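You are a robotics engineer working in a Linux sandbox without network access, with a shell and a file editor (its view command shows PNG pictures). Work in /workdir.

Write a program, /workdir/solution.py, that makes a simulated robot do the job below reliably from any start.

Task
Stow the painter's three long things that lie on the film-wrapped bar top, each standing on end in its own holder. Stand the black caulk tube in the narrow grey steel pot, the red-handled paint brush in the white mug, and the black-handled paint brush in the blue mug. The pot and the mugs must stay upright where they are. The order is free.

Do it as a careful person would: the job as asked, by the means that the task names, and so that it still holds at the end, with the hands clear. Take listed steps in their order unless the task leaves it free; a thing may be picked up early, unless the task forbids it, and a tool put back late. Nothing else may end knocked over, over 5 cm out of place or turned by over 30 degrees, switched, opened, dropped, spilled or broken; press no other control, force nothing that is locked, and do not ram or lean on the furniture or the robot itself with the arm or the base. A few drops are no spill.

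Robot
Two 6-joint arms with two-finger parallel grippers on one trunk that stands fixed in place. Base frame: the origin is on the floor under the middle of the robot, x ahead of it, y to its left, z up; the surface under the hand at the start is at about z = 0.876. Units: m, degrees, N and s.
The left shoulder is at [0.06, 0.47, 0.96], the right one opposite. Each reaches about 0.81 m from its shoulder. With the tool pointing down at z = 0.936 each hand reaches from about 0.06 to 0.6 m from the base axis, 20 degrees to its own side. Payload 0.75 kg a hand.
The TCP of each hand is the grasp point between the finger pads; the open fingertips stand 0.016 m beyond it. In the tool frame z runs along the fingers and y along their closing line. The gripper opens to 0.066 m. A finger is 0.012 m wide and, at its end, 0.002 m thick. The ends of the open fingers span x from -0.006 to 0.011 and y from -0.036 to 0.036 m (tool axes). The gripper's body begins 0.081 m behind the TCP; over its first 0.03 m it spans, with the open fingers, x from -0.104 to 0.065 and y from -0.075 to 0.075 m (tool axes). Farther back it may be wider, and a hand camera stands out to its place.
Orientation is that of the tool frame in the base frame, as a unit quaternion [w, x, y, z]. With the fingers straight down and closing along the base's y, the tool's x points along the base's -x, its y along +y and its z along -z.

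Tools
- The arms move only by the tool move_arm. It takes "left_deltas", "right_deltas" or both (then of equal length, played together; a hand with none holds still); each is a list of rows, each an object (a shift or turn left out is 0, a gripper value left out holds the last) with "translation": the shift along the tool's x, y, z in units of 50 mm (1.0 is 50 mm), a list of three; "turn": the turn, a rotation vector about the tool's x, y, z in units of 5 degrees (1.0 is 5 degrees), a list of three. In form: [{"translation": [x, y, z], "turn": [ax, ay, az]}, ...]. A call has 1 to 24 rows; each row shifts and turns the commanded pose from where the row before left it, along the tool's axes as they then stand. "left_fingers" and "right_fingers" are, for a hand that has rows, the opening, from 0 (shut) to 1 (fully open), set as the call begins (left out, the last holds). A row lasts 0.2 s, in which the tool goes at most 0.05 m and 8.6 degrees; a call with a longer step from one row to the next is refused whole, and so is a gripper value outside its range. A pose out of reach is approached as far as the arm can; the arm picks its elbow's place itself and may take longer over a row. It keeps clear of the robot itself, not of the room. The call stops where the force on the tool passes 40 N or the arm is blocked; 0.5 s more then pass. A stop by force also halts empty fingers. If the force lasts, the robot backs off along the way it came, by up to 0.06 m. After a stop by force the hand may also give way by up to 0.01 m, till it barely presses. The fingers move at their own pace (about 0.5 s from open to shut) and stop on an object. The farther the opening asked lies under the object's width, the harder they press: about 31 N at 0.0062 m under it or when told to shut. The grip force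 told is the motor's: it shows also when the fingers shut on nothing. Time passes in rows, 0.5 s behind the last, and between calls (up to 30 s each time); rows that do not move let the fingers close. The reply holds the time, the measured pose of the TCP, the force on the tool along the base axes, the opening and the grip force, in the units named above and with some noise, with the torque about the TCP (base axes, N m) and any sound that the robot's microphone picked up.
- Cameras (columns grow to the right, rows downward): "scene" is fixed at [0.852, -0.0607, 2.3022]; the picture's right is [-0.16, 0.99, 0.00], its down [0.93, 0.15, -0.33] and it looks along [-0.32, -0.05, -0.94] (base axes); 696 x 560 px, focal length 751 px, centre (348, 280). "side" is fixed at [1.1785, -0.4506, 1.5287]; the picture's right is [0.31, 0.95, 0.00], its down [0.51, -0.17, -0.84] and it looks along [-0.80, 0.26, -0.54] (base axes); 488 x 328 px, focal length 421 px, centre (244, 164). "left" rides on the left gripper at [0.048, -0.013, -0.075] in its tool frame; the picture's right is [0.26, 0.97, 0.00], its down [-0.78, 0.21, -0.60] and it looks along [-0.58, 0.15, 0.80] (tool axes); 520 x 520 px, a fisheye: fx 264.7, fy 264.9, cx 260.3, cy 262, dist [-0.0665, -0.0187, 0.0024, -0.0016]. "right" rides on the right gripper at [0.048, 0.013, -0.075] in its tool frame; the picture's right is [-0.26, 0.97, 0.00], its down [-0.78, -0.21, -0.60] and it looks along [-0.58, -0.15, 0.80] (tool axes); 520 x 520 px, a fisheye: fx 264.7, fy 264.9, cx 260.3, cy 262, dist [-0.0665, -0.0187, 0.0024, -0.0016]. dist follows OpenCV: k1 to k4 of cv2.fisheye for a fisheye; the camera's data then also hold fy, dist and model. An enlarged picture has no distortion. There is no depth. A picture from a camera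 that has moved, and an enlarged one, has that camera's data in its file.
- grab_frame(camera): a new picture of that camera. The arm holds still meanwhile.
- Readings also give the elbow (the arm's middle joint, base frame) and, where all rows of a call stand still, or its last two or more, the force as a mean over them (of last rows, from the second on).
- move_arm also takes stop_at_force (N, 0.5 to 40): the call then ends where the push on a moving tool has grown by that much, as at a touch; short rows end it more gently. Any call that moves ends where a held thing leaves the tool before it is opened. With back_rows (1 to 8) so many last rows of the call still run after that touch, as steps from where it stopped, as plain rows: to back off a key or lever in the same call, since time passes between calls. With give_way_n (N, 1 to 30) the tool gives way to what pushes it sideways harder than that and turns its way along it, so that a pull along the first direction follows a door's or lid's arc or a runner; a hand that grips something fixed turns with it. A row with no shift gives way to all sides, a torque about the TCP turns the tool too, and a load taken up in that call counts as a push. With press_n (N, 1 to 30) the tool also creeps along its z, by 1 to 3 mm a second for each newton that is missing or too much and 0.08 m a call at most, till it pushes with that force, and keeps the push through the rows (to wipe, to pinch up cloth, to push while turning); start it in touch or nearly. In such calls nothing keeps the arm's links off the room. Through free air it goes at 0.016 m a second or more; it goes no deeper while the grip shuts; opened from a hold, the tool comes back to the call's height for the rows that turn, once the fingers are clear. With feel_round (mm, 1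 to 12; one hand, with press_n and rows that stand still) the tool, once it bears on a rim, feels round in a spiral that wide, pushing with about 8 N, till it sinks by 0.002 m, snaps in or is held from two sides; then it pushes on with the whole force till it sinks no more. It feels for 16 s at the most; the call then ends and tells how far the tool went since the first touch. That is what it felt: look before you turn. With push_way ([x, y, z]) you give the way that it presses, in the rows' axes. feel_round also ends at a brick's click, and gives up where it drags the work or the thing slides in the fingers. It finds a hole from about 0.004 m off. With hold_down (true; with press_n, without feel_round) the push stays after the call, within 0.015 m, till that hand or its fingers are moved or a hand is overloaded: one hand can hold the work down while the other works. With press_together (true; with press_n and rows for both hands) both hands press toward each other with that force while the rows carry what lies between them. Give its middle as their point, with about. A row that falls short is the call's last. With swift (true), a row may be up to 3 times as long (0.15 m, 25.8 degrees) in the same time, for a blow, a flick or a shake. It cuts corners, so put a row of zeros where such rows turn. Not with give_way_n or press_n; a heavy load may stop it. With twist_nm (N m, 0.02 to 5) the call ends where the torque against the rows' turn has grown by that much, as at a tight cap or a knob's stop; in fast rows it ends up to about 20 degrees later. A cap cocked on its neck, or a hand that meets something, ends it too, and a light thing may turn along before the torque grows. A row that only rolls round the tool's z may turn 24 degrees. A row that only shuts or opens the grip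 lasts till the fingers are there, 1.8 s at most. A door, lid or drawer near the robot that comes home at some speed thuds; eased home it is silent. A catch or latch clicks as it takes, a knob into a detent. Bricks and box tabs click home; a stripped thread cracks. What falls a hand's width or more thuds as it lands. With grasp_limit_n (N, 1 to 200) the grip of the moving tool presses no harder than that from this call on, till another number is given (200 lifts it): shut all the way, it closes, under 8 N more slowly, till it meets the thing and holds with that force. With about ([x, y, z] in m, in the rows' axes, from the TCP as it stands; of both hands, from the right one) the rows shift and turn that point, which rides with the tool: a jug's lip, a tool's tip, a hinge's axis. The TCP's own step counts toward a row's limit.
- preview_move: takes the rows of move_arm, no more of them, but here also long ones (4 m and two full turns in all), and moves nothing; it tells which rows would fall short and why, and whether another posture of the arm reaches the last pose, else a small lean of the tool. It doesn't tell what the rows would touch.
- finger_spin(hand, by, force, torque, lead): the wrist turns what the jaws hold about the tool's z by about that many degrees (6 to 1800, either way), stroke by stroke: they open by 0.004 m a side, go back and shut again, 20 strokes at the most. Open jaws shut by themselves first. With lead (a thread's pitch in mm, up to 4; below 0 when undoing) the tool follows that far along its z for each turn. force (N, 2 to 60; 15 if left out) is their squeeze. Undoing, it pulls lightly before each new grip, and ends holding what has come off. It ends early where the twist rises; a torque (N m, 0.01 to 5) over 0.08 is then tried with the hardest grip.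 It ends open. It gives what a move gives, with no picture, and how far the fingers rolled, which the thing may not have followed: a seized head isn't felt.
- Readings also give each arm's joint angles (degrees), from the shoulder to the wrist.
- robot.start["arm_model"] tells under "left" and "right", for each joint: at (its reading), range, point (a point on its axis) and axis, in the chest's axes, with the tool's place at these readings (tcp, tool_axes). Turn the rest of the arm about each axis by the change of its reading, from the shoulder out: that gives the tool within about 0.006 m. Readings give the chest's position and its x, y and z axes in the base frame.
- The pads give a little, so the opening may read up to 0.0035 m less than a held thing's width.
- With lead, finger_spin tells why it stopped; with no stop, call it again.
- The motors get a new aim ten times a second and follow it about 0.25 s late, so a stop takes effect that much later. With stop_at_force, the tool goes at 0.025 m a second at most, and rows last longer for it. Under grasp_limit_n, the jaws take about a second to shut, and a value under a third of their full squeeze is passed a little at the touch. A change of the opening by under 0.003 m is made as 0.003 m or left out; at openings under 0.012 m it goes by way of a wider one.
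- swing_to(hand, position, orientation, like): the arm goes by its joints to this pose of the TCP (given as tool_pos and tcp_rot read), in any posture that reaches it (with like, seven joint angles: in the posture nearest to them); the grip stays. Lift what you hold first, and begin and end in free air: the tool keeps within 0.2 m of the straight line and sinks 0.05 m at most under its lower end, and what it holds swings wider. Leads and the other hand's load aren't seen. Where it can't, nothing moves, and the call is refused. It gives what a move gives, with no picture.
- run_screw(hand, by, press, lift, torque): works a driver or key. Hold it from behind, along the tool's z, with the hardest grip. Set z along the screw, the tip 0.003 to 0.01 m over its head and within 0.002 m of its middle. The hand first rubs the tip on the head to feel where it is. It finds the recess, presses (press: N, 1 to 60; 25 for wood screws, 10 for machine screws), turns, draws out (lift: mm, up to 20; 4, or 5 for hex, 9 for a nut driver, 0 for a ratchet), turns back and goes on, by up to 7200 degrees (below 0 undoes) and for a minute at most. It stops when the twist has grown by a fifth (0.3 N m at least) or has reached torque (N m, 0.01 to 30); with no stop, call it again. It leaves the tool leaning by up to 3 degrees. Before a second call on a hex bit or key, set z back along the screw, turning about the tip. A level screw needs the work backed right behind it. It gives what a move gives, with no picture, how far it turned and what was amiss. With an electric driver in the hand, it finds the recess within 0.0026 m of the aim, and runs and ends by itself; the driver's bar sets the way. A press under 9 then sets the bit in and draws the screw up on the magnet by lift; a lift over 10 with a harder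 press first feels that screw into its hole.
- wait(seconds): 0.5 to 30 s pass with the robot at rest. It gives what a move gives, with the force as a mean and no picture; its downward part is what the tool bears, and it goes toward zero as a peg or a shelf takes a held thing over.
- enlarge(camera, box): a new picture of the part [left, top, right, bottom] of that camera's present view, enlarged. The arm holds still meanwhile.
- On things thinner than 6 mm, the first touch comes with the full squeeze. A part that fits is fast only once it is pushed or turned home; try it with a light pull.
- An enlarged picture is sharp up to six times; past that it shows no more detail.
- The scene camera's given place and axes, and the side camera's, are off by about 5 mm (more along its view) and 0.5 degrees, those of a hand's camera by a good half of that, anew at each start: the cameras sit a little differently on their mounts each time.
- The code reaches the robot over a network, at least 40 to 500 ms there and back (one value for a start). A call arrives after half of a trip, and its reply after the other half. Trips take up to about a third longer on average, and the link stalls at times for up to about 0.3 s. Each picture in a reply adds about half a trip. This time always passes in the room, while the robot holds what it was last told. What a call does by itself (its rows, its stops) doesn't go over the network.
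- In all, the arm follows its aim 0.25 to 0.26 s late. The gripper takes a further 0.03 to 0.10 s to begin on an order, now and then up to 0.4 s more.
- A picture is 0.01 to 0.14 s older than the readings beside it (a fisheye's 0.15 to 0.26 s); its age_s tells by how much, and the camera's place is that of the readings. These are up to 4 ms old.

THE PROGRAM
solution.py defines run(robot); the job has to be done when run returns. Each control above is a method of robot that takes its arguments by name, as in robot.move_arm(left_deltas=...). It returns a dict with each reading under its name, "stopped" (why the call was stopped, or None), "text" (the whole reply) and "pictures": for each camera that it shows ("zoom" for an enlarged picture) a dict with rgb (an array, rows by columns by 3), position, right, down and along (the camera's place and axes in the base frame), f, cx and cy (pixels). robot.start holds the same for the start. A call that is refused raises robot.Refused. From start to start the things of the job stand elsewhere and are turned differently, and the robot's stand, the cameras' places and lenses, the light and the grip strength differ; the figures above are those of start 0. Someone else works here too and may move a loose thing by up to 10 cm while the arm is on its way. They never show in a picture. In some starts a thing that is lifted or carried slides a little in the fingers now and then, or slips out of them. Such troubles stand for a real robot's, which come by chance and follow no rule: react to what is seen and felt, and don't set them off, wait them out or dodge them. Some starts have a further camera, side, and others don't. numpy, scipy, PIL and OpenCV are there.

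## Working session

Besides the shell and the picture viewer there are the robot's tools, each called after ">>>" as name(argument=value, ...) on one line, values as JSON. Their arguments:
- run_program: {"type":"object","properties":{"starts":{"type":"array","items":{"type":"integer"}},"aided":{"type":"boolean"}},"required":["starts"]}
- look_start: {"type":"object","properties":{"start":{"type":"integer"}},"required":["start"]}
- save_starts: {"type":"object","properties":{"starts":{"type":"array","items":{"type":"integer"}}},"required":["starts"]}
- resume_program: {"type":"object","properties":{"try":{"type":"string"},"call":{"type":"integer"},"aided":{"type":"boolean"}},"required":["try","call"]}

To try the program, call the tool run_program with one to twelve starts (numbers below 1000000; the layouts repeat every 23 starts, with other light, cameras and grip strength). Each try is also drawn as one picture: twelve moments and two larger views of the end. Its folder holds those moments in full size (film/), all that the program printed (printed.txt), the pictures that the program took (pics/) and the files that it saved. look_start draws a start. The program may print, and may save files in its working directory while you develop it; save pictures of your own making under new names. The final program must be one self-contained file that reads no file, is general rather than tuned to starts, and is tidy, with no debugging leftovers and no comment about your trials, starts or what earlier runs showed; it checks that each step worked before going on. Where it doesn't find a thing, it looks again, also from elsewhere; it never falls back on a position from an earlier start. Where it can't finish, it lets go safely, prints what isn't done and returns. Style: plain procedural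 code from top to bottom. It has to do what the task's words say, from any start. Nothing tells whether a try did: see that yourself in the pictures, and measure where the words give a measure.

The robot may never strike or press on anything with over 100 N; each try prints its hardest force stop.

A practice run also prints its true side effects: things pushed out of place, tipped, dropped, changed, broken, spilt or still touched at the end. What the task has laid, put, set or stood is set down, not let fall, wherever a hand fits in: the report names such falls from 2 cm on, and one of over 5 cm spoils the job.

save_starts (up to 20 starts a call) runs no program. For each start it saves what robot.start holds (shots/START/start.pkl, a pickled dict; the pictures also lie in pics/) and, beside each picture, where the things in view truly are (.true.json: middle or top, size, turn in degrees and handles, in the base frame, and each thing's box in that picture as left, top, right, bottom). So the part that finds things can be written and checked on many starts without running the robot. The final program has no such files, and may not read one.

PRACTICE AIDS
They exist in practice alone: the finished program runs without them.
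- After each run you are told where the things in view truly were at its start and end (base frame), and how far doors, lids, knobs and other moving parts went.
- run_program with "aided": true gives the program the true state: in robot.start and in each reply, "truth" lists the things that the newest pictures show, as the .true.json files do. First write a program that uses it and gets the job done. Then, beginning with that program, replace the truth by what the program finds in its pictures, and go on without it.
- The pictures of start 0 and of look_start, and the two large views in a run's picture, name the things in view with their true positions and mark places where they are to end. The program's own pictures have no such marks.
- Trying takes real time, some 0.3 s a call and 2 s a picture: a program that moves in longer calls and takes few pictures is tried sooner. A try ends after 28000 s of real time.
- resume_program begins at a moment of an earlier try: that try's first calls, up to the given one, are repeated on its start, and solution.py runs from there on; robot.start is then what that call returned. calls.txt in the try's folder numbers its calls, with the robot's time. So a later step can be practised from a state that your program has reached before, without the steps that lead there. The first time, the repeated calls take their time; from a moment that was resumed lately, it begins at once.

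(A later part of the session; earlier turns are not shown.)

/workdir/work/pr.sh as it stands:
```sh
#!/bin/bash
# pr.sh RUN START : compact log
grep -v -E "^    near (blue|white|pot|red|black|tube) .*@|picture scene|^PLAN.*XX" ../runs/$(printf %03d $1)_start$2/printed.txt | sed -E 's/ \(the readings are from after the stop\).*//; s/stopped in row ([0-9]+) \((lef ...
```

>>> run_program(starts=[1,4,10], aided=true)

```text
start 1: the program ran to its end; ended at 1094 s after 430 calls; force stops 0; side effects: none; picture: runs/014_start1/film.png
truly, at the start (base frame, m): latex caulk tube middle [0.49, -0.241, 0.903], turned 90.0 degrees; stick pot top [0.63, -0.401, 0.88], turned -83.0 degrees; sash brush middle [0.442, 0.15, 0.895], turned 180.0 degrees; mug top [0.49, 0.307, 0.883], turned 0.0 degrees; paint brush middle [0.439, 0.07, 0.895], turned -180.0 degrees; mug top [0.6, 0.06, 0.892], turned 0.0 degrees; mug middle [0.508, 0.307, 0.923], turned 0.0 degrees; mug middle [0.617, 0.06, 0.933], turned 0.0 degrees
truly, at the end (base frame, m): latex caulk tube middle [0.491, -0.299, 1.016], turned -48.0 degrees; stick pot top [0.63, -0.401, 0.88], turned -83.0 degrees; sash brush middle [0.435, 0.286, 1.002], turned -159.0 degrees; mug top [0.49, 0.307, 0.883], turned -1.0 degrees; paint brush middle [0.566, 0.062, 0.991], turned 179.0 degrees; mug top [0.6, 0.06, 0.892], turned 0.0 degrees; mug middle [0.508, 0.307, 0.923], turned -1.0 degrees
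0.26 [649.,238.,903.] ax[0.257,-0.965,-0.059]
  #376 picture left
    near black 0.08 [552.,51.,900.] ax[-0.848,-0.517,-0.117]
    bar black 0.19 [783.,42.,892.] ax[0.989,0.145,-0.027]
Setback: the black-handled brush is not where it was.
  #378 picture scene
    near red 0.02 [319.,282.,892.] ax[-0.812,-0.584,0.001]
    bar tube 0.19 [714.,5.,903.] ax[-0.026,-0.999,0.04]
    bar red 0.44 [556.,328.,892.] ax[0.965,-0.261,-0.004]
    bar black 0.36 [653.,223.,892.] ax[-0.584,0.812,0.]
  #379 picture side
    bar tube 0.32 [461.,-355.,903.] ax[-0.454,-0.878,-0.15]
    bar red 0.66 [338.,265.,893.] ax[-0.947,-0.313,0.072]
    bar black 0.66 [502.,12.,892.] ax[-0.983,-0.182,-0.028]
  #383 picture left
    bar tube 0.28 [518.,-473.,902.] ax[-0.735,0.678,0.028]
  #390 picture left
    bar tube 0.23 [592.,84.,903.] ax[-0.754,-0.656,0.019]
  #395 picture right
    bar tube 0.20 [714.,428.,902.] ax[0.107,0.981,-0.16]
  #401 picture right
    bar tube 0.23 [704.,491.,901.] ax[0.002,0.999,-0.054]
PLAN red cost 0.22 left tilt 15
  #405 picture scene
    near black 0.09 [529.,38.,892.] ax[-0.978,-0.201,-0.052]
    bar tube 0.19 [714.,4.,903.] ax[-0.028,-0.999,0.044]
    bar black 0.36 [653.,223.,892.] ax[-0.584,0.812,0.]
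  #406 picture left
    near red 0.02 [379.,216.,894.] ax[-0.985,-0.173,-0.]
    bar red 0.20 [795.,247.,892.] ax[0.034,0.999,0.002]
Setback: the red-handled brush is not where it was.
  #408 picture scene
    bar tube 0.19 [714.,5.,903.] ax[-0.025,-0.999,0.039]
    bar red 0.44 [556.,328.,892.] ax[0.966,-0.26,-0.004]
    bar black 0.36 [653.,223.,892.] ax[-0.584,0.812,0.]
  #409 picture side
    bar tube 0.37 [461.,-355.,903.] ax[-0.453,-0.879,-0.149]
    bar red 0.66 [338.,264.,893.] ax[-0.948,-0.31,0.073]
    bar black 0.67 [502.,12.,892.] ax[-0.983,-0.182,-0.03]
  #412 picture left
    bar tube 0.24 [518.,-477.,902.] ax[-0.744,0.668,0.027]
  #418 picture left
    bar tube 0.23 [594.,81.,903.] ax[-0.753,-0.658,0.016]
  #423 picture right
    bar tube 0.20 [714.,426.,902.] ax[0.113,0.979,-0.168]
  #429 picture right
    bar tube 0.22 [706.,492.,901.] ax[0.008,0.998,-0.054]
NOT done: the caulk tube in the steel pot.
NOT done: the black-handled brush in the blue mug.
NOT done: the red-handled brush in the white mug.
END latex caulk tube [0.491, -0.299, 1.016] tilt 0 [0.876, 1.156]
END sash brush [0.435, 0.286, 1.002] tilt 142 [0.926, 1.077]
END paint brush [0.566, 0.062, 0.991] tilt 122 [0.892, 1.09]
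END mug [0.508, 0.307, 0.923] tilt 0 [0.876, 0.971]

start 4: the program ran to its end; ended at 692 s after 402 calls; force stops 1, the hardest at 45 N; side effects: none; picture: runs/014_start4/film.png
truly, at the start (base frame, m): latex caulk tube middle [0.49, -0.141, 0.903], turned 90.0 degrees; stick pot top [0.543, -0.235, 0.88], turned 0.0 degrees; sash brush middle [0.441, 0.25, 0.895], turned -180.0 degrees; mug top [0.49, 0.408, 0.883], turned 0.0 degrees; paint brush middle [0.439, 0.17, 0.895], turned -180.0 degrees; mug top [0.6, 0.16, 0.892], turned 0.0 degrees; mug middle [0.508, 0.408, 0.923], turned 0.0 degrees; mug middle [0.617, 0.16, 0.933], turned 0.0 degrees
truly, at the end (base frame, m): latex caulk tube middle [0.544, -0.235, 1.02], turned -45.0 degrees; stick pot top [0.543, -0.235, 0.88], turned 0.0 degrees; sash brush middle [0.469, 0.385, 0.983], turned -134.0 degrees; mug top [0.49, 0.408, 0.883], turned 1.0 degrees; paint brush middle [0.626, 0.165, 1.003], turned 0.0 degrees; mug top [0.6, 0.16, 0.892], turned 0.0 degrees; mug middle [0.508, 0.408, 0.923], turned 1.0 degrees
 Fz -13
Setback: the caulk tube did not go into the steel pot.
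  #328 picture scene
    bar red 0.16 [541.,-237.,892.] ax[-0.985,-0.174,0.003]
  #331 picture right
    held tube True 0.42/0.43 tcp in thing [-7.1,-0.3,125.3] tilt 19.8 side 1.1 foot [489.7,-268.4,1031.6] ax [-0.072,0.056,0.996]
  #334 picture scene
    bar red 0.20 [707.,244.,892.] ax[0.789,0.615,0.]
    near pot 0.74 [553.,-247.,977.] ax[0.,0.009,1.]
    SIGHT 0.74 holder [551.,-247.,979.] ax[-0.004,0.015,1.] foot in holder [-60.9,-22.1,152.9] ax [-0.069,0.041,0.997]
    CREEP short -13.9 Fz 2
  #340 picture right
    SIGHT 0.68 holder [547.,-242.,978.] ax[-0.004,0.015,1.] foot in holder [5.5,-4.6,116.1] ax [0.01,0.016,1.]
    unmoved True n 19 median 0.67 mm
    CREEP short 1.8 Fz 0
  #346 picture right
    SIGHT 0.64 holder [548.,-243.,978.] ax[-0.004,0.015,1.] foot in holder [-0.2,1.3,113.8] ax [-0.006,-0.005,1.]
    unmoved True n 18 median 0.05 mm
    CREEP short 1.7 Fz 2
  #356 picture right
    SIGHT 0.55 holder [547.,-242.,978.] ax[-0.004,0.015,1.] foot in holder [1.2,-1.,86.7] ax [0.007,0.009,1.]
    unmoved True n 18 median 0.05 mm
    CREEP short 2.5 Fz -1
  #363 picture right
    SIGHT 0.36 holder [548.,-242.,978.] ax[-0.004,0.015,1.] foot in holder [-0.9,0.3,52.5] ax [-0.005,-0.004,1.]
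    unmoved True n 18 median 0.18 mm
    CREEP short 9.8 Fz 18
  #376 t610 right rows 4 {'right_fingers': 1} pos [552.3,-245.7,1009.4] F [-1.,1.,3.] w 0.0658  
  #378 picture right
    STAND tube True holder 0.24 thing 0.82 foot [1.7,-1.1,9.] ax [0.01,0.01,1.]
  #380 picture scene
    bar black 0.40 [713.,240.,892.] ax[-0.628,0.777,0.05]
    bar tube 0.21 [721.,97.,903.] ax[-0.,-0.999,-0.034]
    bar red 0.20 [707.,244.,892.] ax[0.797,0.604,0.001]
  #381 picture side
    bar red 0.13 [432.,375.,892.] ax[-0.855,-0.519,0.002]
  #384 picture left
    bar red 0.24 [519.,447.,892.] ax[-0.451,-0.892,0.03]
  #390 picture left
    bar red 0.32 [591.,398.,892.] ax[0.883,-0.468,0.016]
  #395 picture right
    bar red 0.13 [615.,110.,892.] ax[0.665,-0.747,0.021]
  #400 picture right
    bar red 0.19 [606.,87.,892.] ax[-0.124,-0.992,-0.003]
Done: the caulk tube in the steel pot.
Done: the black-handled brush in the blue mug.
NOT done: the red-handled brush in the white mug.
END latex caulk tube [0.544, -0.235, 1.02] tilt 0 [0.88, 1.16]
END sash brush [0.469, 0.385, 0.983] tilt 120 [0.883, 1.083]
END paint brush [0.626, 0.165, 1.003] tilt 100 [0.892, 1.114]
END mug [0.508, 0.408, 0.923] tilt 0 [0.876, 0.971]

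start 10: the program ran to its end; ended at 458 s after 291 calls; force stops 2, the hardest at 40 N; side effects: none; picture: runs/014_start10/film.png
truly, at the start (base frame, m): latex caulk tube middle [0.49, -0.141, 0.903], turned 90.0 degrees; stick pot top [0.648, -0.337, 0.88], turned -10.0 degrees; sash brush middle [0.442, 0.25, 0.895], turned 180.0 degrees; mug top [0.49, 0.407, 0.883], turned 0.0 degrees; paint brush middle [0.41, 0.099, 0.895], turned -77.0 degrees; mug top [0.6, 0.16, 0.892], turned 0.0 degrees; mug middle [0.508, 0.407, 0.923], turned 0.0 degrees; mug middle [0.617, 0.16, 0.933], turned 0.0 degrees
truly, at the end (base frame, m): latex caulk tube middle [0.649, -0.339, 1.02], turned -45.0 degrees; stick pot top [0.648, -0.337, 0.88], turned -10.0 degrees; sash brush middle [0.468, 0.388, 0.994], turned -141.0 degrees; mug top [0.491, 0.407, 0.883], turned 0.0 degrees; paint brush middle [0.566, 0.157, 0.991], turned -179.0 degrees; mug top [0.6, 0.16, 0.892], turned 0.0 degrees
95,-0.072,0.993]
    CREEP short -2.5 Fz -8
Setback: the red-handled brush did not go into the white mug.
  #238 picture scene
    bar black 0.43 [548.,425.,892.] ax[-0.878,0.479,-0.014]
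  #241 picture left
    held red True 0.40/0.40 tcp in thing [14.,-0.2,151.9] tilt 13.3 side 0.0 foot [487.3,399.8,1025.2] ax [-0.099,-0.06,0.993]
  #242 picture scene
    bar black 0.41 [548.,425.,892.] ax[-0.878,0.479,-0.014]
    near white 0.80 [489.,417.,976.] ax[0.008,-0.055,0.998]
    SIGHT 0.74 holder [489.,416.,974.] ax[0.003,-0.054,0.999] foot in holder [-2.3,-13.6,146.6] ax [-0.103,-0.007,0.995]
    CREEP short -1.3 Fz 6
  #247 picture left
    SIGHT 0.74 holder [490.,414.,974.] ax[0.003,-0.053,0.999] foot in holder [-10.2,-6.4,113.6] ax [-0.088,-0.077,0.993]
    unmoved True n 11 median 0.42 mm
    CREEP short 2.1 Fz 5
  #252 picture left
    SIGHT 0.69 holder [491.,412.,974.] ax[0.003,-0.054,0.999] foot in holder [-10.2,-7.4,67.2] ax [-0.084,-0.074,0.994]
    unmoved True n 11 median 0.41 mm
    CREEP short 4.1 Fz 14
  #264 t380 left rows 4 {'left_fingers': 1} pos [457.9,378.3,1027.6] F [-3.,4.,-0.] w 0.0660  
  #266 picture left
    STAND red False holder 0.58 thing 0.21 foot [-3.,2.,14.8] ax [-0.24,-0.11,0.97]
Setback: the red-handled brush is not seen standing in the white mug.
  #268 picture scene
    bar tube 0.41 [768.,-503.,903.] ax[0.002,-0.963,0.271]
    bar red 0.20 [557.,192.,892.] ax[-0.936,0.351,0.002]
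    bar black 0.41 [548.,425.,892.] ax[-0.882,0.471,-0.012]
  #269 picture side
    bar red 0.22 [534.,91.,892.] ax[-0.992,-0.125,0.002]
    bar black 0.52 [533.,92.,892.] ax[-0.969,-0.243,0.038]
  #272 picture left
    bar red 0.37 [592.,467.,892.] ax[1.,0.008,-0.012]
    bar black 0.25 [715.,183.,892.] ax[-0.247,-0.969,0.009]
  #278 picture left
    bar red 0.17 [445.,656.,892.] ax[-0.978,0.207,0.006]
    bar black 0.28 [621.,-254.,892.] ax[0.786,0.617,0.032]
  #283 picture right
    bar red 0.11 [684.,317.,891.] ax[0.399,0.917,0.001]
    bar black 0.27 [565.,76.,892.] ax[-0.836,-0.545,-0.063]
  #289 picture right
    bar red 0.10 [660.,136.,892.] ax[0.745,-0.666,-0.008]
    bar black 0.28 [664.,190.,892.] ax[0.442,0.889,-0.118]
Done: the caulk tube in the steel pot.
NOT done: the black-handled brush in the blue mug.
NOT done: the red-handled brush in the white mug.
END latex caulk tube [0.649, -0.339, 1.02] tilt 0 [0.88, 1.16]
END sash brush [0.468, 0.388, 0.994] tilt 100 [0.883, 1.105]
END paint brush [0.566, 0.157, 0.991] tilt 121 [0.892, 1.09]
```

```bash
cd /workdir/work; ./pr.sh 14 1 | head -170
```

```text
    bar blue 0.78 [606.,68.,975.] ax[-0.023,-0.003,1.]
    bar white 0.76 [496.,309.,975.] ax[-0.008,-0.006,1.]
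    bar pot 0.72 [637.,-397.,977.] ax[0.01,-0.001,1.]
    bar tube 0.60 [501.,-214.,903.] ax[-0.012,-0.999,-0.044]
    bar red 0.86 [410.,153.,892.] ax[-0.999,-0.015,0.034]
    bar black 0.65 [408.,76.,891.] ax[-0.999,0.002,0.032]
    broom 0.74 [642.,239.,972.] ax[0.645,-0.133,-0.752]
PLAN tube cost 0.49 right tilt 15
  #7 picture right
    near tube 0.58 [493.,-221.,900.] ax[0.007,-0.998,-0.061]
  #10 picture right
    near tube 0.56 [494.,-220.,899.] ax[0.015,-0.997,-0.072]
  #13 picture right
    near tube 0.50 [493.,-220.,901.] ax[0.013,-0.998,-0.059]
    offset [-7.6,-6.2,0.]
    CREEP short -4.2 Fz 4
  #20 t32 right rows 4 {'right_fingers': 0} pos [492.7,-219.4,894.5] F [-6.,-1.,1.] w 0.0427  
  #23 picture right
    held tube True 0.33/0.28 tcp in thing [-13.2,-3.,120.] tilt 8.7 side 0.2 foot [478.5,-113.4,980.4] ax [0.012,-0.994,-0.104]
  #27 t43 right rows 20 {} pos [546.2,-395.,1149.2] F [6.,5.,4.] w 0.0000 stopped in row 18 (right hand): the held thing left the tool; the commanded pose is now the meas
Setback: the caulk tube slipped out of the fingers.
  #28 t46 right rows 4 {'right_fingers': 1} pos [546.1,-395.,1149.] F [2.,2.,1.] w 0.0660  
    bar tube 0.19 [717.,9.,903.] ax[-0.025,-0.999,0.039]
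  #31 picture side
    bar tube 0.31 [461.,-355.,903.] ax[-0.452,-0.88,-0.15]
  #34 picture left
    bar tube 0.24 [529.,-468.,903.] ax[-0.583,0.811,0.05]
  #39 picture left
    bar tube 0.30 [504.,347.,903.] ax[0.114,0.992,0.06]
  #43 picture right
    bar tube 0.20 [714.,426.,901.] ax[0.112,0.98,-0.166]
  #48 picture right
    bar tube 0.25 [608.,43.,903.] ax[-0.803,-0.596,0.006]
PLAN black cost 0.81 left tilt 15
    bar tube 0.19 [717.,9.,903.] ax[-0.024,-0.999,0.037]
  #53 picture left
    near black 0.56 [391.,56.,893.] ax[-0.995,0.086,0.057]
  #59 picture left
    near black 0.51 [396.,60.,892.] ax[-0.997,0.074,0.031]
  #62 picture left
    near black 0.36 [395.,63.,891.] ax[-0.997,0.073,0.033]
    offset [-12.5,-13.1,0.]
    CREEP short 8.2 Fz 16
  #70 t140 left rows 4 {'left_fingers': 0} pos [392.9,64.1,908.1] F [-4.,8.,2.] w 0.0380  
  #73 picture left
    held black True 0.29/0.29 tcp in thing [-1.,1.3,130.1] tilt 29.0 side 1.0 foot [503.1,50.6,938.3] ax [-0.966,0.091,0.243]
    bar tube 0.19 [712.,1.,903.] ax[-0.03,-0.998,0.049]
  #78 picture left
    held black True 0.24/0.24 tcp in thing [13.2,-0.7,155.] tilt 11.4 side -0.5 foot [556.1,56.7,997.8] ax [0.187,-0.013,0.982]
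Setback: the black-handled brush moved in the fingers.
    bar tube 0.39 [714.,40.,903.] ax[0.024,1.,-0.012]
  #81 picture left
    held black True 0.36/0.36 tcp in thing [13.9,-1.6,155.6] tilt 14.0 side -0.0 foot [591.,55.7,1023.8] ax [-0.158,0.007,0.987]
    bar tube 0.39 [545.,275.,903.] ax[0.596,-0.801,0.052]
    near blue 0.90 [584.,69.,975.] ax[0.01,-0.033,0.999]
    SIGHT 0.84 holder [582.,69.,970.] ax[0.011,-0.022,1.] foot in holder [8.1,-12.3,148.7] ax [-0.169,0.029,0.985]
    CREEP short -1.5 Fz 2
  #86 picture left
    SIGHT 0.77 holder [581.,68.,970.] ax[0.011,-0.021,1.] foot in holder [-10.1,2.8,113.8] ax [-0.108,0.008,0.994]
    unmoved True n 11 median 0.43 mm
    CREEP short -0.8 Fz 5
  #93 picture left
    SIGHT 0.71 holder [581.,71.,970.] ax[0.011,-0.021,1.] foot in holder [-12.9,-4.6,64.3] ax [-0.114,0.009,0.993]
    unmoved True n 11 median 0.06 mm
    CREEP short -1.4 Fz 5
  #103 t188 left rows 4 {'left_fingers': 1} pos [539.2,72.1,1026.9] F [2.,-4.,3.] w 0.0660  
  #106 picture left
    STAND black False holder 0.53 thing 0.17 foot [13.1,18.1,-2.3] ax [-0.4,-0.34,0.85]
Setback: the black-handled brush is not seen standing in the blue mug.
    bar tube 0.19 [712.,1.,903.] ax[-0.03,-0.998,0.047]
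    bar black 0.36 [652.,220.,892.] ax[-0.584,0.812,-0.]
  #110 picture side
    bar tube 0.36 [461.,-355.,903.] ax[-0.452,-0.879,-0.15]
    bar black 0.62 [504.,13.,892.] ax[-0.987,-0.16,0.013]
  #114 picture left
    bar tube 0.27 [516.,-476.,902.] ax[-0.734,0.679,0.023]
  #119 picture left
    bar tube 0.22 [594.,80.,903.] ax[-0.754,-0.656,0.01]
  #123 picture right
    bar tube 0.20 [714.,427.,902.] ax[0.112,0.98,-0.165]
  #128 picture right
    bar tube 0.24 [609.,44.,903.] ax[-0.802,-0.597,0.01]
PLAN black cost 2.12 left tilt 25
    bar tube 0.27 [648.,239.,903.] ax[0.243,-0.97,-0.007]
  #133 picture left
    near black 0.08 [556.,53.,899.] ax[-0.859,-0.504,-0.088]
    bar black 0.24 [810.,35.,892.] ax[0.995,0.104,-0.007]
Setback: the black-handled brush is not where it was.
    bar tube 0.19 [712.,1.,903.] ax[-0.029,-0.999,0.045]
    bar black 0.36 [652.,220.,892.] ax[-0.583,0.812,-0.]
  #136 picture side
    bar tube 0.32 [461.,-355.,903.] ax[-0.455,-0.878,-0.151]
    bar black 0.63 [504.,12.,892.] ax[-0.987,-0.161,0.017]
  #140 picture left
    bar tube 0.25 [515.,-469.,902.] ax[-0.729,0.684,0.021]
  #146 picture left
    bar tube 0.22 [594.,80.,903.] ax[-0.754,-0.657,0.003]
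  #151 picture right
    bar tube 0.21 [714.,427.,902.] ax[0.109,0.98,-0.165]
  #157 picture right
    bar tube 0.23 [609.,43.,903.] ax[-0.8,-0.6,0.005]
PLAN red cost 0.24 left tilt 15
    near black 0.10 [530.,28.,892.] ax[-0.966,-0.255,-0.038]
    bar tube 0.22 [460.,261.,903.] ax[-0.426,-0.904,-0.04]
    bar black 0.36 [652.,220.,892.] ax[-0.584,0.812,-0.001]
  #162 picture left
    near red 0.75 [397.,135.,889.] ax[-0.997,0.081,-0.018]
  #165 picture left
    near red 0.49 [399.,141.,888.] ax[-0.997,0.07,-0.014]
  #168 picture left
    near red 0.35 [399.,143.,890.] ax[-0.998,0.062,-0.006]
    offset [-10.9,-10.2,0.]
    CREEP short 9.0 Fz 16
  #174 t370 left rows 4 {'left_fingers': 0} pos [396.7,144.3,908.7] F [1.,-3.,5.] w 0.0379  
  #177 picture left
    held red True 0.35/0.35 tcp in thing [0.3,0.,128.3] tilt 30.8 side -1.2 foot [509.2,149.6,934.2] ax [-0.96,0.042,0.276]
    bar tube 0.32 [483.,257.,903.] ax[-0.125,-0.992,-0.025]
    bar black 0.36 [653.,223.,892.] ax[-0.584,0.812,0.]
  #182 picture left
    held red True 0.41/0.41 tcp in thing [14.5,-0.6,151.7] tilt 17.1 side -0.1 foot [455.9,289.5,1003.8] ax [0.114,0.038,0.993]
Setback: the red-handled brush moved in the fingers.
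    bar tube 0.26 [422.,351.,903.] ax[-0.992,0.107,0.065]
    bar black 0.36 [653.,223.,892.] ax[-0.584,0.812,-0.]
  #185 picture left
    held red True 0.30/0.30 tcp in thing [14.4,-0.4,152.2] tilt 17.8 side -0.8 foot [476.4,296.7,1020.5] ax [-0.113,-0.057,0.992]
    bar tube 0.36 [421.,334.,903.] ax[-0.992,-0.107,0.065]
    bar black 0.36 [653.,223.,892.] ax[-0.584,0.812,-0.]
    near white 0.91 [461.,310.,969.] ax[-0.182,-0.063,0.981]
    SIGHT 0.53 holder [458.,311.,970.] ax[-0.2,-0.089,0.976] foot in holder [28.1,-10.3,142.4] ax [0.088,0.033,0.996]
    CREEP short -3.2 Fz 4
  #192 picture left
    SIGHT 0.35 holder [451.,317.,969.] ax[-0.2,-0.089,0.976] foot in holder [-10.8,-13.5,112.8] ax [-0.099,-0.052,0.994]
    unmoved True n 11 median 0.14 mm
    CREEP short 2.8 Fz 6
  #198 picture left
    SIGHT 0.27 holder [451.,320.,969.] ax[-0.2,-0.089,0.976] foot in holder [-18.9,-13.6,68.9] ax [-0.108,-0.052,0.993]
    CREEP short -2.6 Fz 6
  #209 t422 left rows 4 {'left_fingers': 1} pos [387.2,287.4,1008.] F [2.,-1.,-3.] w 0.0660  
  #211 picture left
    STAND red False holder 0.26 thing 0.22 foot [2.4,13.7,9.4] ax [-0.37,-0.02,0.93]
Setback: the red-handled brush is not seen standing in the white mug.
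    bar tube 0.19 [714.,5.,903.] ax[-0.026,-0.999,0.041]
    bar red 0.44 [556.,328.,892.] ax[0.966,-0.26,-0.003]
    bar black 0.36 [653.,223.,892.] ax[-0.584,0.812,0.]
  #214 picture side
    bar tube 0.37 [461.,-355.,903.] ax[-0.452,-0.879,-0.151]
    bar red 0.66 [338.,264.,893.] ax[-0.95,-0.304,0.071]
    bar black 0.66 [502.,12.,892.] ax[-0.982,-0.183,-0.035]
  #218 picture left
    bar tube 0.26 [530.,-464.,902.] ax[-0.564,0.824,0.044]
  #223 picture left
    bar tube 0.23 [594.,81.,903.] ax[-0.752,-0.659,-0.005]
  #228 picture right
    bar tube 0.20 [715.,429.,901.] ax[0.109,0.981,-0.16]
  #234 picture right
    bar tube 0.22 [704.,491.,901.] ax[0.008,0.998,-0.058]
PLAN red cost 0.23 left tilt 15
    bar tube 0.19 [714.,5.,903.] ax[-0.026,-0.999,0.04]
  #239 picture left
    near red 0.02 [379.,217.,893.] ax[-0.995,-0.099,0.]
    bar red 0.25 [792.,262.,891.] ax[0.01,1.,-0.009]
Setback: the red-handled brush is not where it was.
    bar tube 0.19 [714.,4.,903.] ax[-0.029,-0.999,0.045]
    bar red 0.44 [556.,328.,892.] ax[0.966,-0.26,-0.003]
  #242 picture side
    bar tube 0.35 [461.,-355.,903.] ax[-0.45,-0.88,-0.15]
    bar red 0.67 [339.,261.,893.] ax[-0.912,-0.401,0.091]
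  #245 picture left
    bar tube 0.26 [528.,-468.,903.] ax[-0.584,0.811,0.047]
  #250 picture left
```

View /workdir/runs/014_start1/film.png

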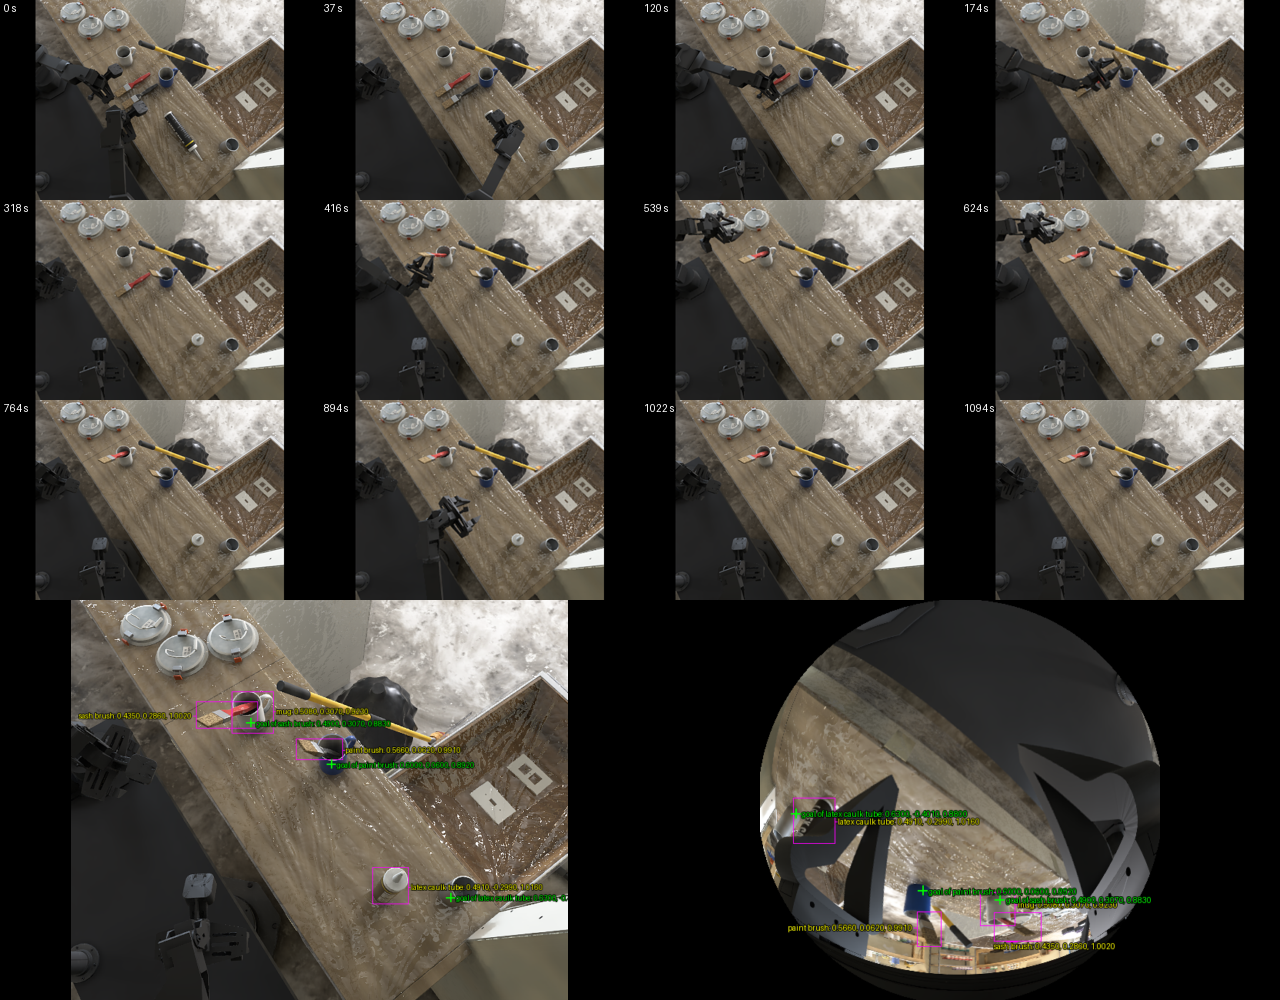

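```bash
cd /workdir/work; ./pr.sh 14 4 | grep -v "picture \(left\|right\)" | head -150
```

```text
    bar blue 0.80 [602.,170.,975.] ax[-0.021,-0.01,1.]
    bar white 0.75 [494.,413.,975.] ax[-0.005,-0.011,1.]
    bar pot 0.67 [544.,-231.,977.] ax[0.007,0.002,1.]
    bar tube 0.64 [493.,-113.,903.] ax[-0.01,-0.998,-0.055]
    bar red 0.88 [407.,258.,892.] ax[-0.999,-0.015,0.042]
    bar black 0.63 [404.,179.,892.] ax[-1.,0.005,0.028]
    broom 0.72 [641.,343.,969.] ax[0.649,-0.164,-0.743]
PLAN tube cost 1.08 right tilt 15
    near tube 0.50 [490.,-128.,896.] ax[0.03,-0.998,-0.049]
    near tube 0.52 [491.,-125.,897.] ax[0.027,-0.999,-0.036]
    near tube 0.47 [492.,-124.,898.] ax[0.029,-0.999,-0.038]
    offset [-1.5,-11.1,0.]
    CREEP short -1.4 Fz 6
  #20 t39 right rows 4 {'right_fingers': 0} pos [491.7,-123.,893.3] F [-2.,-1.,2.] w 0.0428  
    held tube True 0.33/0.30 tcp in thing [-9.3,1.1,118.4] tilt 13.6 side 0.5 foot [480.7,5.8,964.6] ax [0.015,-1.,-0.02]
    held tube False 0.00/0.32 tcp in thing [-9.3,1.1,118.4] tilt 13.6 side 0.5 foot [480.7,5.8,964.6] ax [0.015,-1.,-0.02]
Setback: the caulk tube is not seen where the fingers should hold it.
    held tube False 0.19/0.28 tcp in thing [-9.3,1.1,118.4] tilt 13.6 side 0.5 foot [482.6,-259.,1032.] ax [-0.005,-0.008,1.]
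Setback: the caulk tube is not seen where the fingers should hold it.
    held tube False 0.06/0.28 tcp in thing [-9.3,1.1,118.4] tilt 13.6 side 0.5 foot [484.3,-261.5,1032.9] ax [-0.005,-0.011,1.]
Setback: the caulk tube is not seen where the fingers should hold it.
    held tube False 0.12/0.28 tcp in thing [-9.3,1.1,118.4] tilt 13.6 side 0.5 foot [487.2,-262.2,1020.5] ax [0.009,0.007,1.]
Setback: the caulk tube is not seen where the fingers should hold it.
    held tube False 0.03/0.28 tcp in thing [-9.3,1.1,118.4] tilt 13.6 side 0.5 foot [484.6,-267.3,1018.9] ax [0.019,0.025,1.]
Setback: the caulk tube is not seen where the fingers should hold it.
    held tube False 0.24/0.28 tcp in thing [-9.3,1.1,118.4] tilt 13.6 side 0.5 foot [487.4,-265.,1028.1] ax [0.001,-0.002,1.]
Setback: the caulk tube is not seen where the fingers should hold it.
    CREEP short 18.6 Fz 15
  #67 t106 right rows 4 {'right_fingers': 1} pos [498.,-81.3,896.3] F [-12.,-13.,2.] w 0.0646  
    bar tube 0.64 [494.,-78.,903.] ax[-0.026,-0.997,-0.072]
PLAN tube cost 0.84 right tilt 15
    near tube 0.52 [492.,-82.,896.] ax[0.012,-0.998,-0.057]
    near tube 0.51 [493.,-80.,897.] ax[0.002,-0.998,-0.062]
    near tube 0.44 [493.,-79.,899.] ax[0.006,-0.999,-0.044]
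    offset [-2.1,-12.3,0.]
    CREEP short 1.2 Fz 10
  #86 t140 right rows 4 {'right_fingers': 0} pos [493.5,-78.8,897.9] F [-6.,-5.,2.] w 0.0432  
  #87 t143 right rows 8 {} pos [478.3,-80.4,945.6] F [11.,8.,5.] w 0.0000 stopped in row 8 (right hand): the held thing left the tool; the commanded pose is now the measu
Setback: the caulk tube slipped out of the fingers.
  #88 t146 right rows 4 {'right_fingers': 1} pos [477.8,-80.4,946.8] F [-18.,-13.,-6.] w 0.0660  
    bar tube 0.73 [473.,-83.,903.] ax[-0.029,-0.996,-0.081]
PLAN black cost 0.63 left tilt 15
    near black 0.56 [406.,156.,893.] ax[-1.,-0.006,-0.015]
    near black 0.53 [403.,157.,891.] ax[-1.,0.001,-0.026]
    near black 0.45 [401.,158.,892.] ax[-0.999,0.006,-0.041]
    offset [-3.1,-21.1,0.]
    CREEP short 8.2 Fz 21
  #107 t178 left rows 4 {'left_fingers': 0} pos [397.4,159.8,909.2] F [-6.,6.,2.] w 0.0375  
    held black True 0.24/0.24 tcp in thing [1.3,-1.3,127.5] tilt 31.1 side 0.3 foot [502.6,157.5,932.2] ax [-0.958,0.014,0.288]
  #112 t188 left rows 24 {} pos [412.3,159.5,1021.3] F [3.,-3.,3.] w 0.0000 stopped in row 10 (left hand): the held thing left the tool; the commanded pose is now the mea
Setback: the black-handled brush slipped out of the fingers.
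  #113 t191 left rows 4 {'left_fingers': 1} pos [412.3,159.5,1021.3] F [1.,-2.,1.] w 0.0660  
    bar black 0.65 [407.,165.,892.] ax[-0.994,0.104,0.041]
PLAN black cost 0.82 left tilt 15
    near black 0.62 [414.,163.,891.] ax[-0.994,0.103,-0.048]
    near black 0.57 [409.,165.,891.] ax[-0.993,0.109,-0.047]
    near black 0.53 [407.,166.,892.] ax[-0.992,0.114,-0.054]
    offset [-3.,-20.6,0.]
    CREEP short 8.9 Fz 14
  #130 t218 left rows 4 {'left_fingers': 0} pos [404.1,167.2,909.2] F [-4.,4.,0.] w 0.0375  
    held black True 0.37/0.37 tcp in thing [11.,0.8,145.] tilt 12.5 side 5.7 foot [529.8,132.8,965.3] ax [-0.975,0.221,-0.038]
    held black True 0.34/0.34 tcp in thing [14.9,1.1,146.7] tilt 8.0 side -0.4 foot [585.,131.,1019.6] ax [-0.049,0.092,0.995]
Setback: the black-handled brush moved in the fingers.
    held black True 0.36/0.36 tcp in thing [16.4,0.2,148.] tilt 7.3 side 0.0 foot [614.5,150.2,1020.2] ax [0.122,-0.001,0.993]
    near blue 0.41 [599.,142.,990.] ax[0.07,-0.016,0.997]
    SIGHT 0.74 holder [596.,143.,992.] ax[0.039,-0.003,0.999] foot in holder [17.3,7.2,124.] ax [0.083,0.003,0.997]
    CREEP short -2.4 Fz 4
    SIGHT 0.70 holder [596.,143.,992.] ax[0.039,-0.003,0.999] foot in holder [12.4,0.8,112.6] ax [0.114,0.011,0.993]
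    unmoved True n 13 median 0.11 mm
    CREEP short -4.4 Fz 3
    SIGHT 0.71 holder [593.,144.,992.] ax[0.039,-0.003,0.999] foot in holder [17.7,-0.2,60.8] ax [0.115,0.004,0.993]
    unmoved True n 13 median 0.15 mm
    CREEP short 0.5 Fz 4
  #162 t267 left rows 4 {'left_fingers': 1} pos [609.1,144.,1045.4] F [-5.,4.,1.] w 0.0660  
    STAND black True holder 0.55 thing 0.34 foot [22.8,-1.2,2.4] ax [0.09,0.05,0.99]
    bar black 0.41 [713.,232.,892.] ax[-0.628,0.777,0.05]
PLAN red cost 0.24 left tilt 15
    near red 0.76 [412.,240.,890.] ax[-0.995,0.054,-0.089]
    near red 0.63 [408.,240.,891.] ax[-0.994,0.061,-0.088]
    near red 0.44 [406.,241.,892.] ax[-0.995,0.066,-0.075]
    offset [-1.5,-18.4,0.]
    CREEP short 7.7 Fz 25
  #184 t304 left rows 4 {'left_fingers': 0} pos [402.3,243.1,908.4] F [-4.,3.,1.] w 0.0374  
    held red True 0.41/0.41 tcp in thing [1.9,1.6,133.6] tilt 24.6 side -0.8 foot [522.9,246.,943.1] ax [-0.983,0.046,0.175]
    held red True 0.40/0.40 tcp in thing [14.8,2.,148.1] tilt 11.0 side 0.1 foot [465.8,380.1,1007.5] ax [0.107,0.052,0.993]
Setback: the red-handled brush moved in the fingers.
    held red True 0.36/0.36 tcp in thing [15.9,1.5,148.6] tilt 11.3 side -0.1 foot [488.6,390.5,1024.1] ax [-0.103,-0.07,0.992]
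    near white 0.80 [493.,390.,974.] ax[-0.205,-0.124,0.971]
    SIGHT 0.55 holder [494.,389.,969.] ax[-0.25,-0.144,0.958] foot in holder [8.5,9.,148.6] ax [0.149,0.076,0.986]
    CREEP short -2.5 Fz 6
    SIGHT 0.32 holder [493.,389.,969.] ax[-0.25,-0.144,0.958] foot in holder [-17.,-12.4,114.] ax [-0.094,-0.068,0.993]
    unmoved True n 11 median 0.17 mm
    CREEP short 0.8 Fz 7
    SIGHT 0.25 holder [490.,390.,968.] ax[-0.25,-0.144,0.958] foot in holder [-17.7,-13.5,67.3] ax [-0.095,-0.072,0.993]
    CREEP short 7.4 Fz 13
  #220 t360 left rows 4 {'left_fingers': 1} pos [428.6,345.5,1009.1] F [6.,-6.,-4.] w 0.0660  
  #222 t364 left rows 3 {} pos [376.7,313.3,1009.6] F [-1.,1.,0.] w 0.0660 STOP r3 45 N
    STAND red False holder 0.33 thing 0.21 foot [1.7,18.9,11.2] ax [-0.35,-0.16,0.92]
Setback: the red-handled brush is not seen standing in the white mug.
    bar black 0.41 [714.,235.,892.] ax[-0.628,0.777,0.049]
    bar red 0.17 [708.,239.,892.] ax[0.786,0.618,0.001]
  #229 picture side
    bar red 0.15 [546.,402.,892.] ax[1.,0.001,-0.001]
    bar red 0.24 [519.,444.,892.] ax[-0.445,-0.895,0.025]
    bar red 0.38 [593.,396.,892.] ax[0.981,-0.191,0.005]
    bar red 0.16 [553.,421.,892.] ax[-0.274,-0.96,0.049]
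    bar red 0.17 [604.,84.,892.] ax[-0.193,-0.981,0.]
PLAN tube cost 0.66 right tilt 15
    bar red 0.17 [708.,239.,892.] ax[0.784,0.621,0.]
    near tube 0.57 [471.,-87.,900.] ax[-0.006,-1.,-0.026]
    near tube 0.55 [472.,-85.,901.] ax[-0.013,-1.,-0.026]
    near tube 0.55 [472.,-84.,902.] ax[-0.011,-1.,-0.024]
    offset [-2.3,-13.4,0.]
    CREEP short 1.5 Fz 10
  #266 t466 right rows 4 {'right_fingers': 0} pos [472.,-83.,901.1] F [10.,6.,9.] w 0.0442  
    held tube True 0.45/0.40 tcp in thing [-2.7,0.5,119.3] tilt 12.0 side 0.0 foot [457.6,34.2,969.4] ax [-0.004,-0.999,-0.043]
    bar red 0.17 [707.,244.,892.] ax[0.789,0.615,0.]
    held tube True 0.38/0.39 tcp in thing [-4.3,-0.1,119.] tilt 14.3 side 0.6 foot [486.1,-263.6,1032.1] ax [-0.041,0.02,0.999]
    bar red 0.20 [707.,244.,892.] ax[0.79,0.613,0.]
    near pot 0.72 [553.,-247.,979.] ax[-0.003,0.011,1.]
    SIGHT 0.75 holder [551.,-247.,979.] ax[-0.008,0.016,1.] foot in holder [-64.8,-17.9,153.] ax [-0.034,0.004,0.999]
    CREEP short -3.1 Fz 2
    SIGHT 0.66 holder [548.,-242.,979.] ax[-0.008,0.016,1.] foot in holder [4.5,-3.9,127.] ax [0.004,0.006,1.]
    unmoved False n 20 median 2.32 mm
    CREEP short -1.2 Fz -2
Setback: the caulk tube did not go into the steel pot.
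    bar red 0.15 [540.,-237.,892.] ax[-0.999,0.041,0.005]
    held tube True 0.40/0.37 tcp in thing [-5.3,-0.8,121.7] tilt 14.8 side 0.6 foot [483.,-258.5,1027.8] ax [-0.022,0.014,1.]
    bar red 0.20 [707.,244.,892.] ax[0.788,0.616,0.]
    near pot 0.74 [551.,-247.,979.] ax[-0.001,0.008,1.]
    SIGHT 0.77 holder [551.,-247.,980.] ax[-0.002,0.014,1.] foot in holder [-67.7,-12.,148.2] ax [-0.02,-0.,1.]
    CREEP short -7.0 Fz -1
    SIGHT 0.67 holder [548.,-242.,979.] ax[-0.002,0.014,1.] foot in holder [3.,-3.1,123.1] ax [0.017,0.011,1.]
    unmoved True n 5 median 1.12 mm
    CREEP short -1.1 Fz -0
    SIGHT 0.64 holder [548.,-243.,979.] ax[-0.002,0.014,1.] foot in holder [-0.9,1.5,110.9] ax [-0.001,-0.001,1.]
    unmoved True n 5 median 0.83 mm
    CREEP short 19.7 Fz 18
    CREEP short 6.9 Fz -13
Setback: the caulk tube did not go into the steel pot.
    bar red 0.16 [541.,-237.,892.] ax[-0.985,-0.174,0.003]
    held tube True 0.42/0.43 tcp in thing [-7.1,-0.3,125.3] tilt 19.8 side 1.1 foot [489.7,-268.4,1031.6] ax [-0.072,0.056,0.996]
    bar red 0.20 [707.,244.,892.] ax[0.789,0.615,0.]
    near pot 0.74 [553.,-247.,977.] ax[0.,0.009,1.]
    SIGHT 0.74 holder [551.,-247.,979.] ax[-0.004,0.015,1.] foot in holder [-60.9,-22.1,152.9] ax [-0.069,0.041,0.997]
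    CREEP short -13.9 Fz 2
    SIGHT 0.68 holder [547.,-242.,978.] ax[-0.004,0.015,1.] foot in holder [5.5,-4.6,116.1] ax [0.01,0.016,1.]
    unmoved True n 19 median 0.67 mm
    CREEP short 1.8 Fz 0
    SIGHT 0.64 holder [548.,-243.,978.] ax[-0.004,0.015,1.] foot in holder [-0.2,1.3,113.8] ax [-0.006,-0.005,1.]
```

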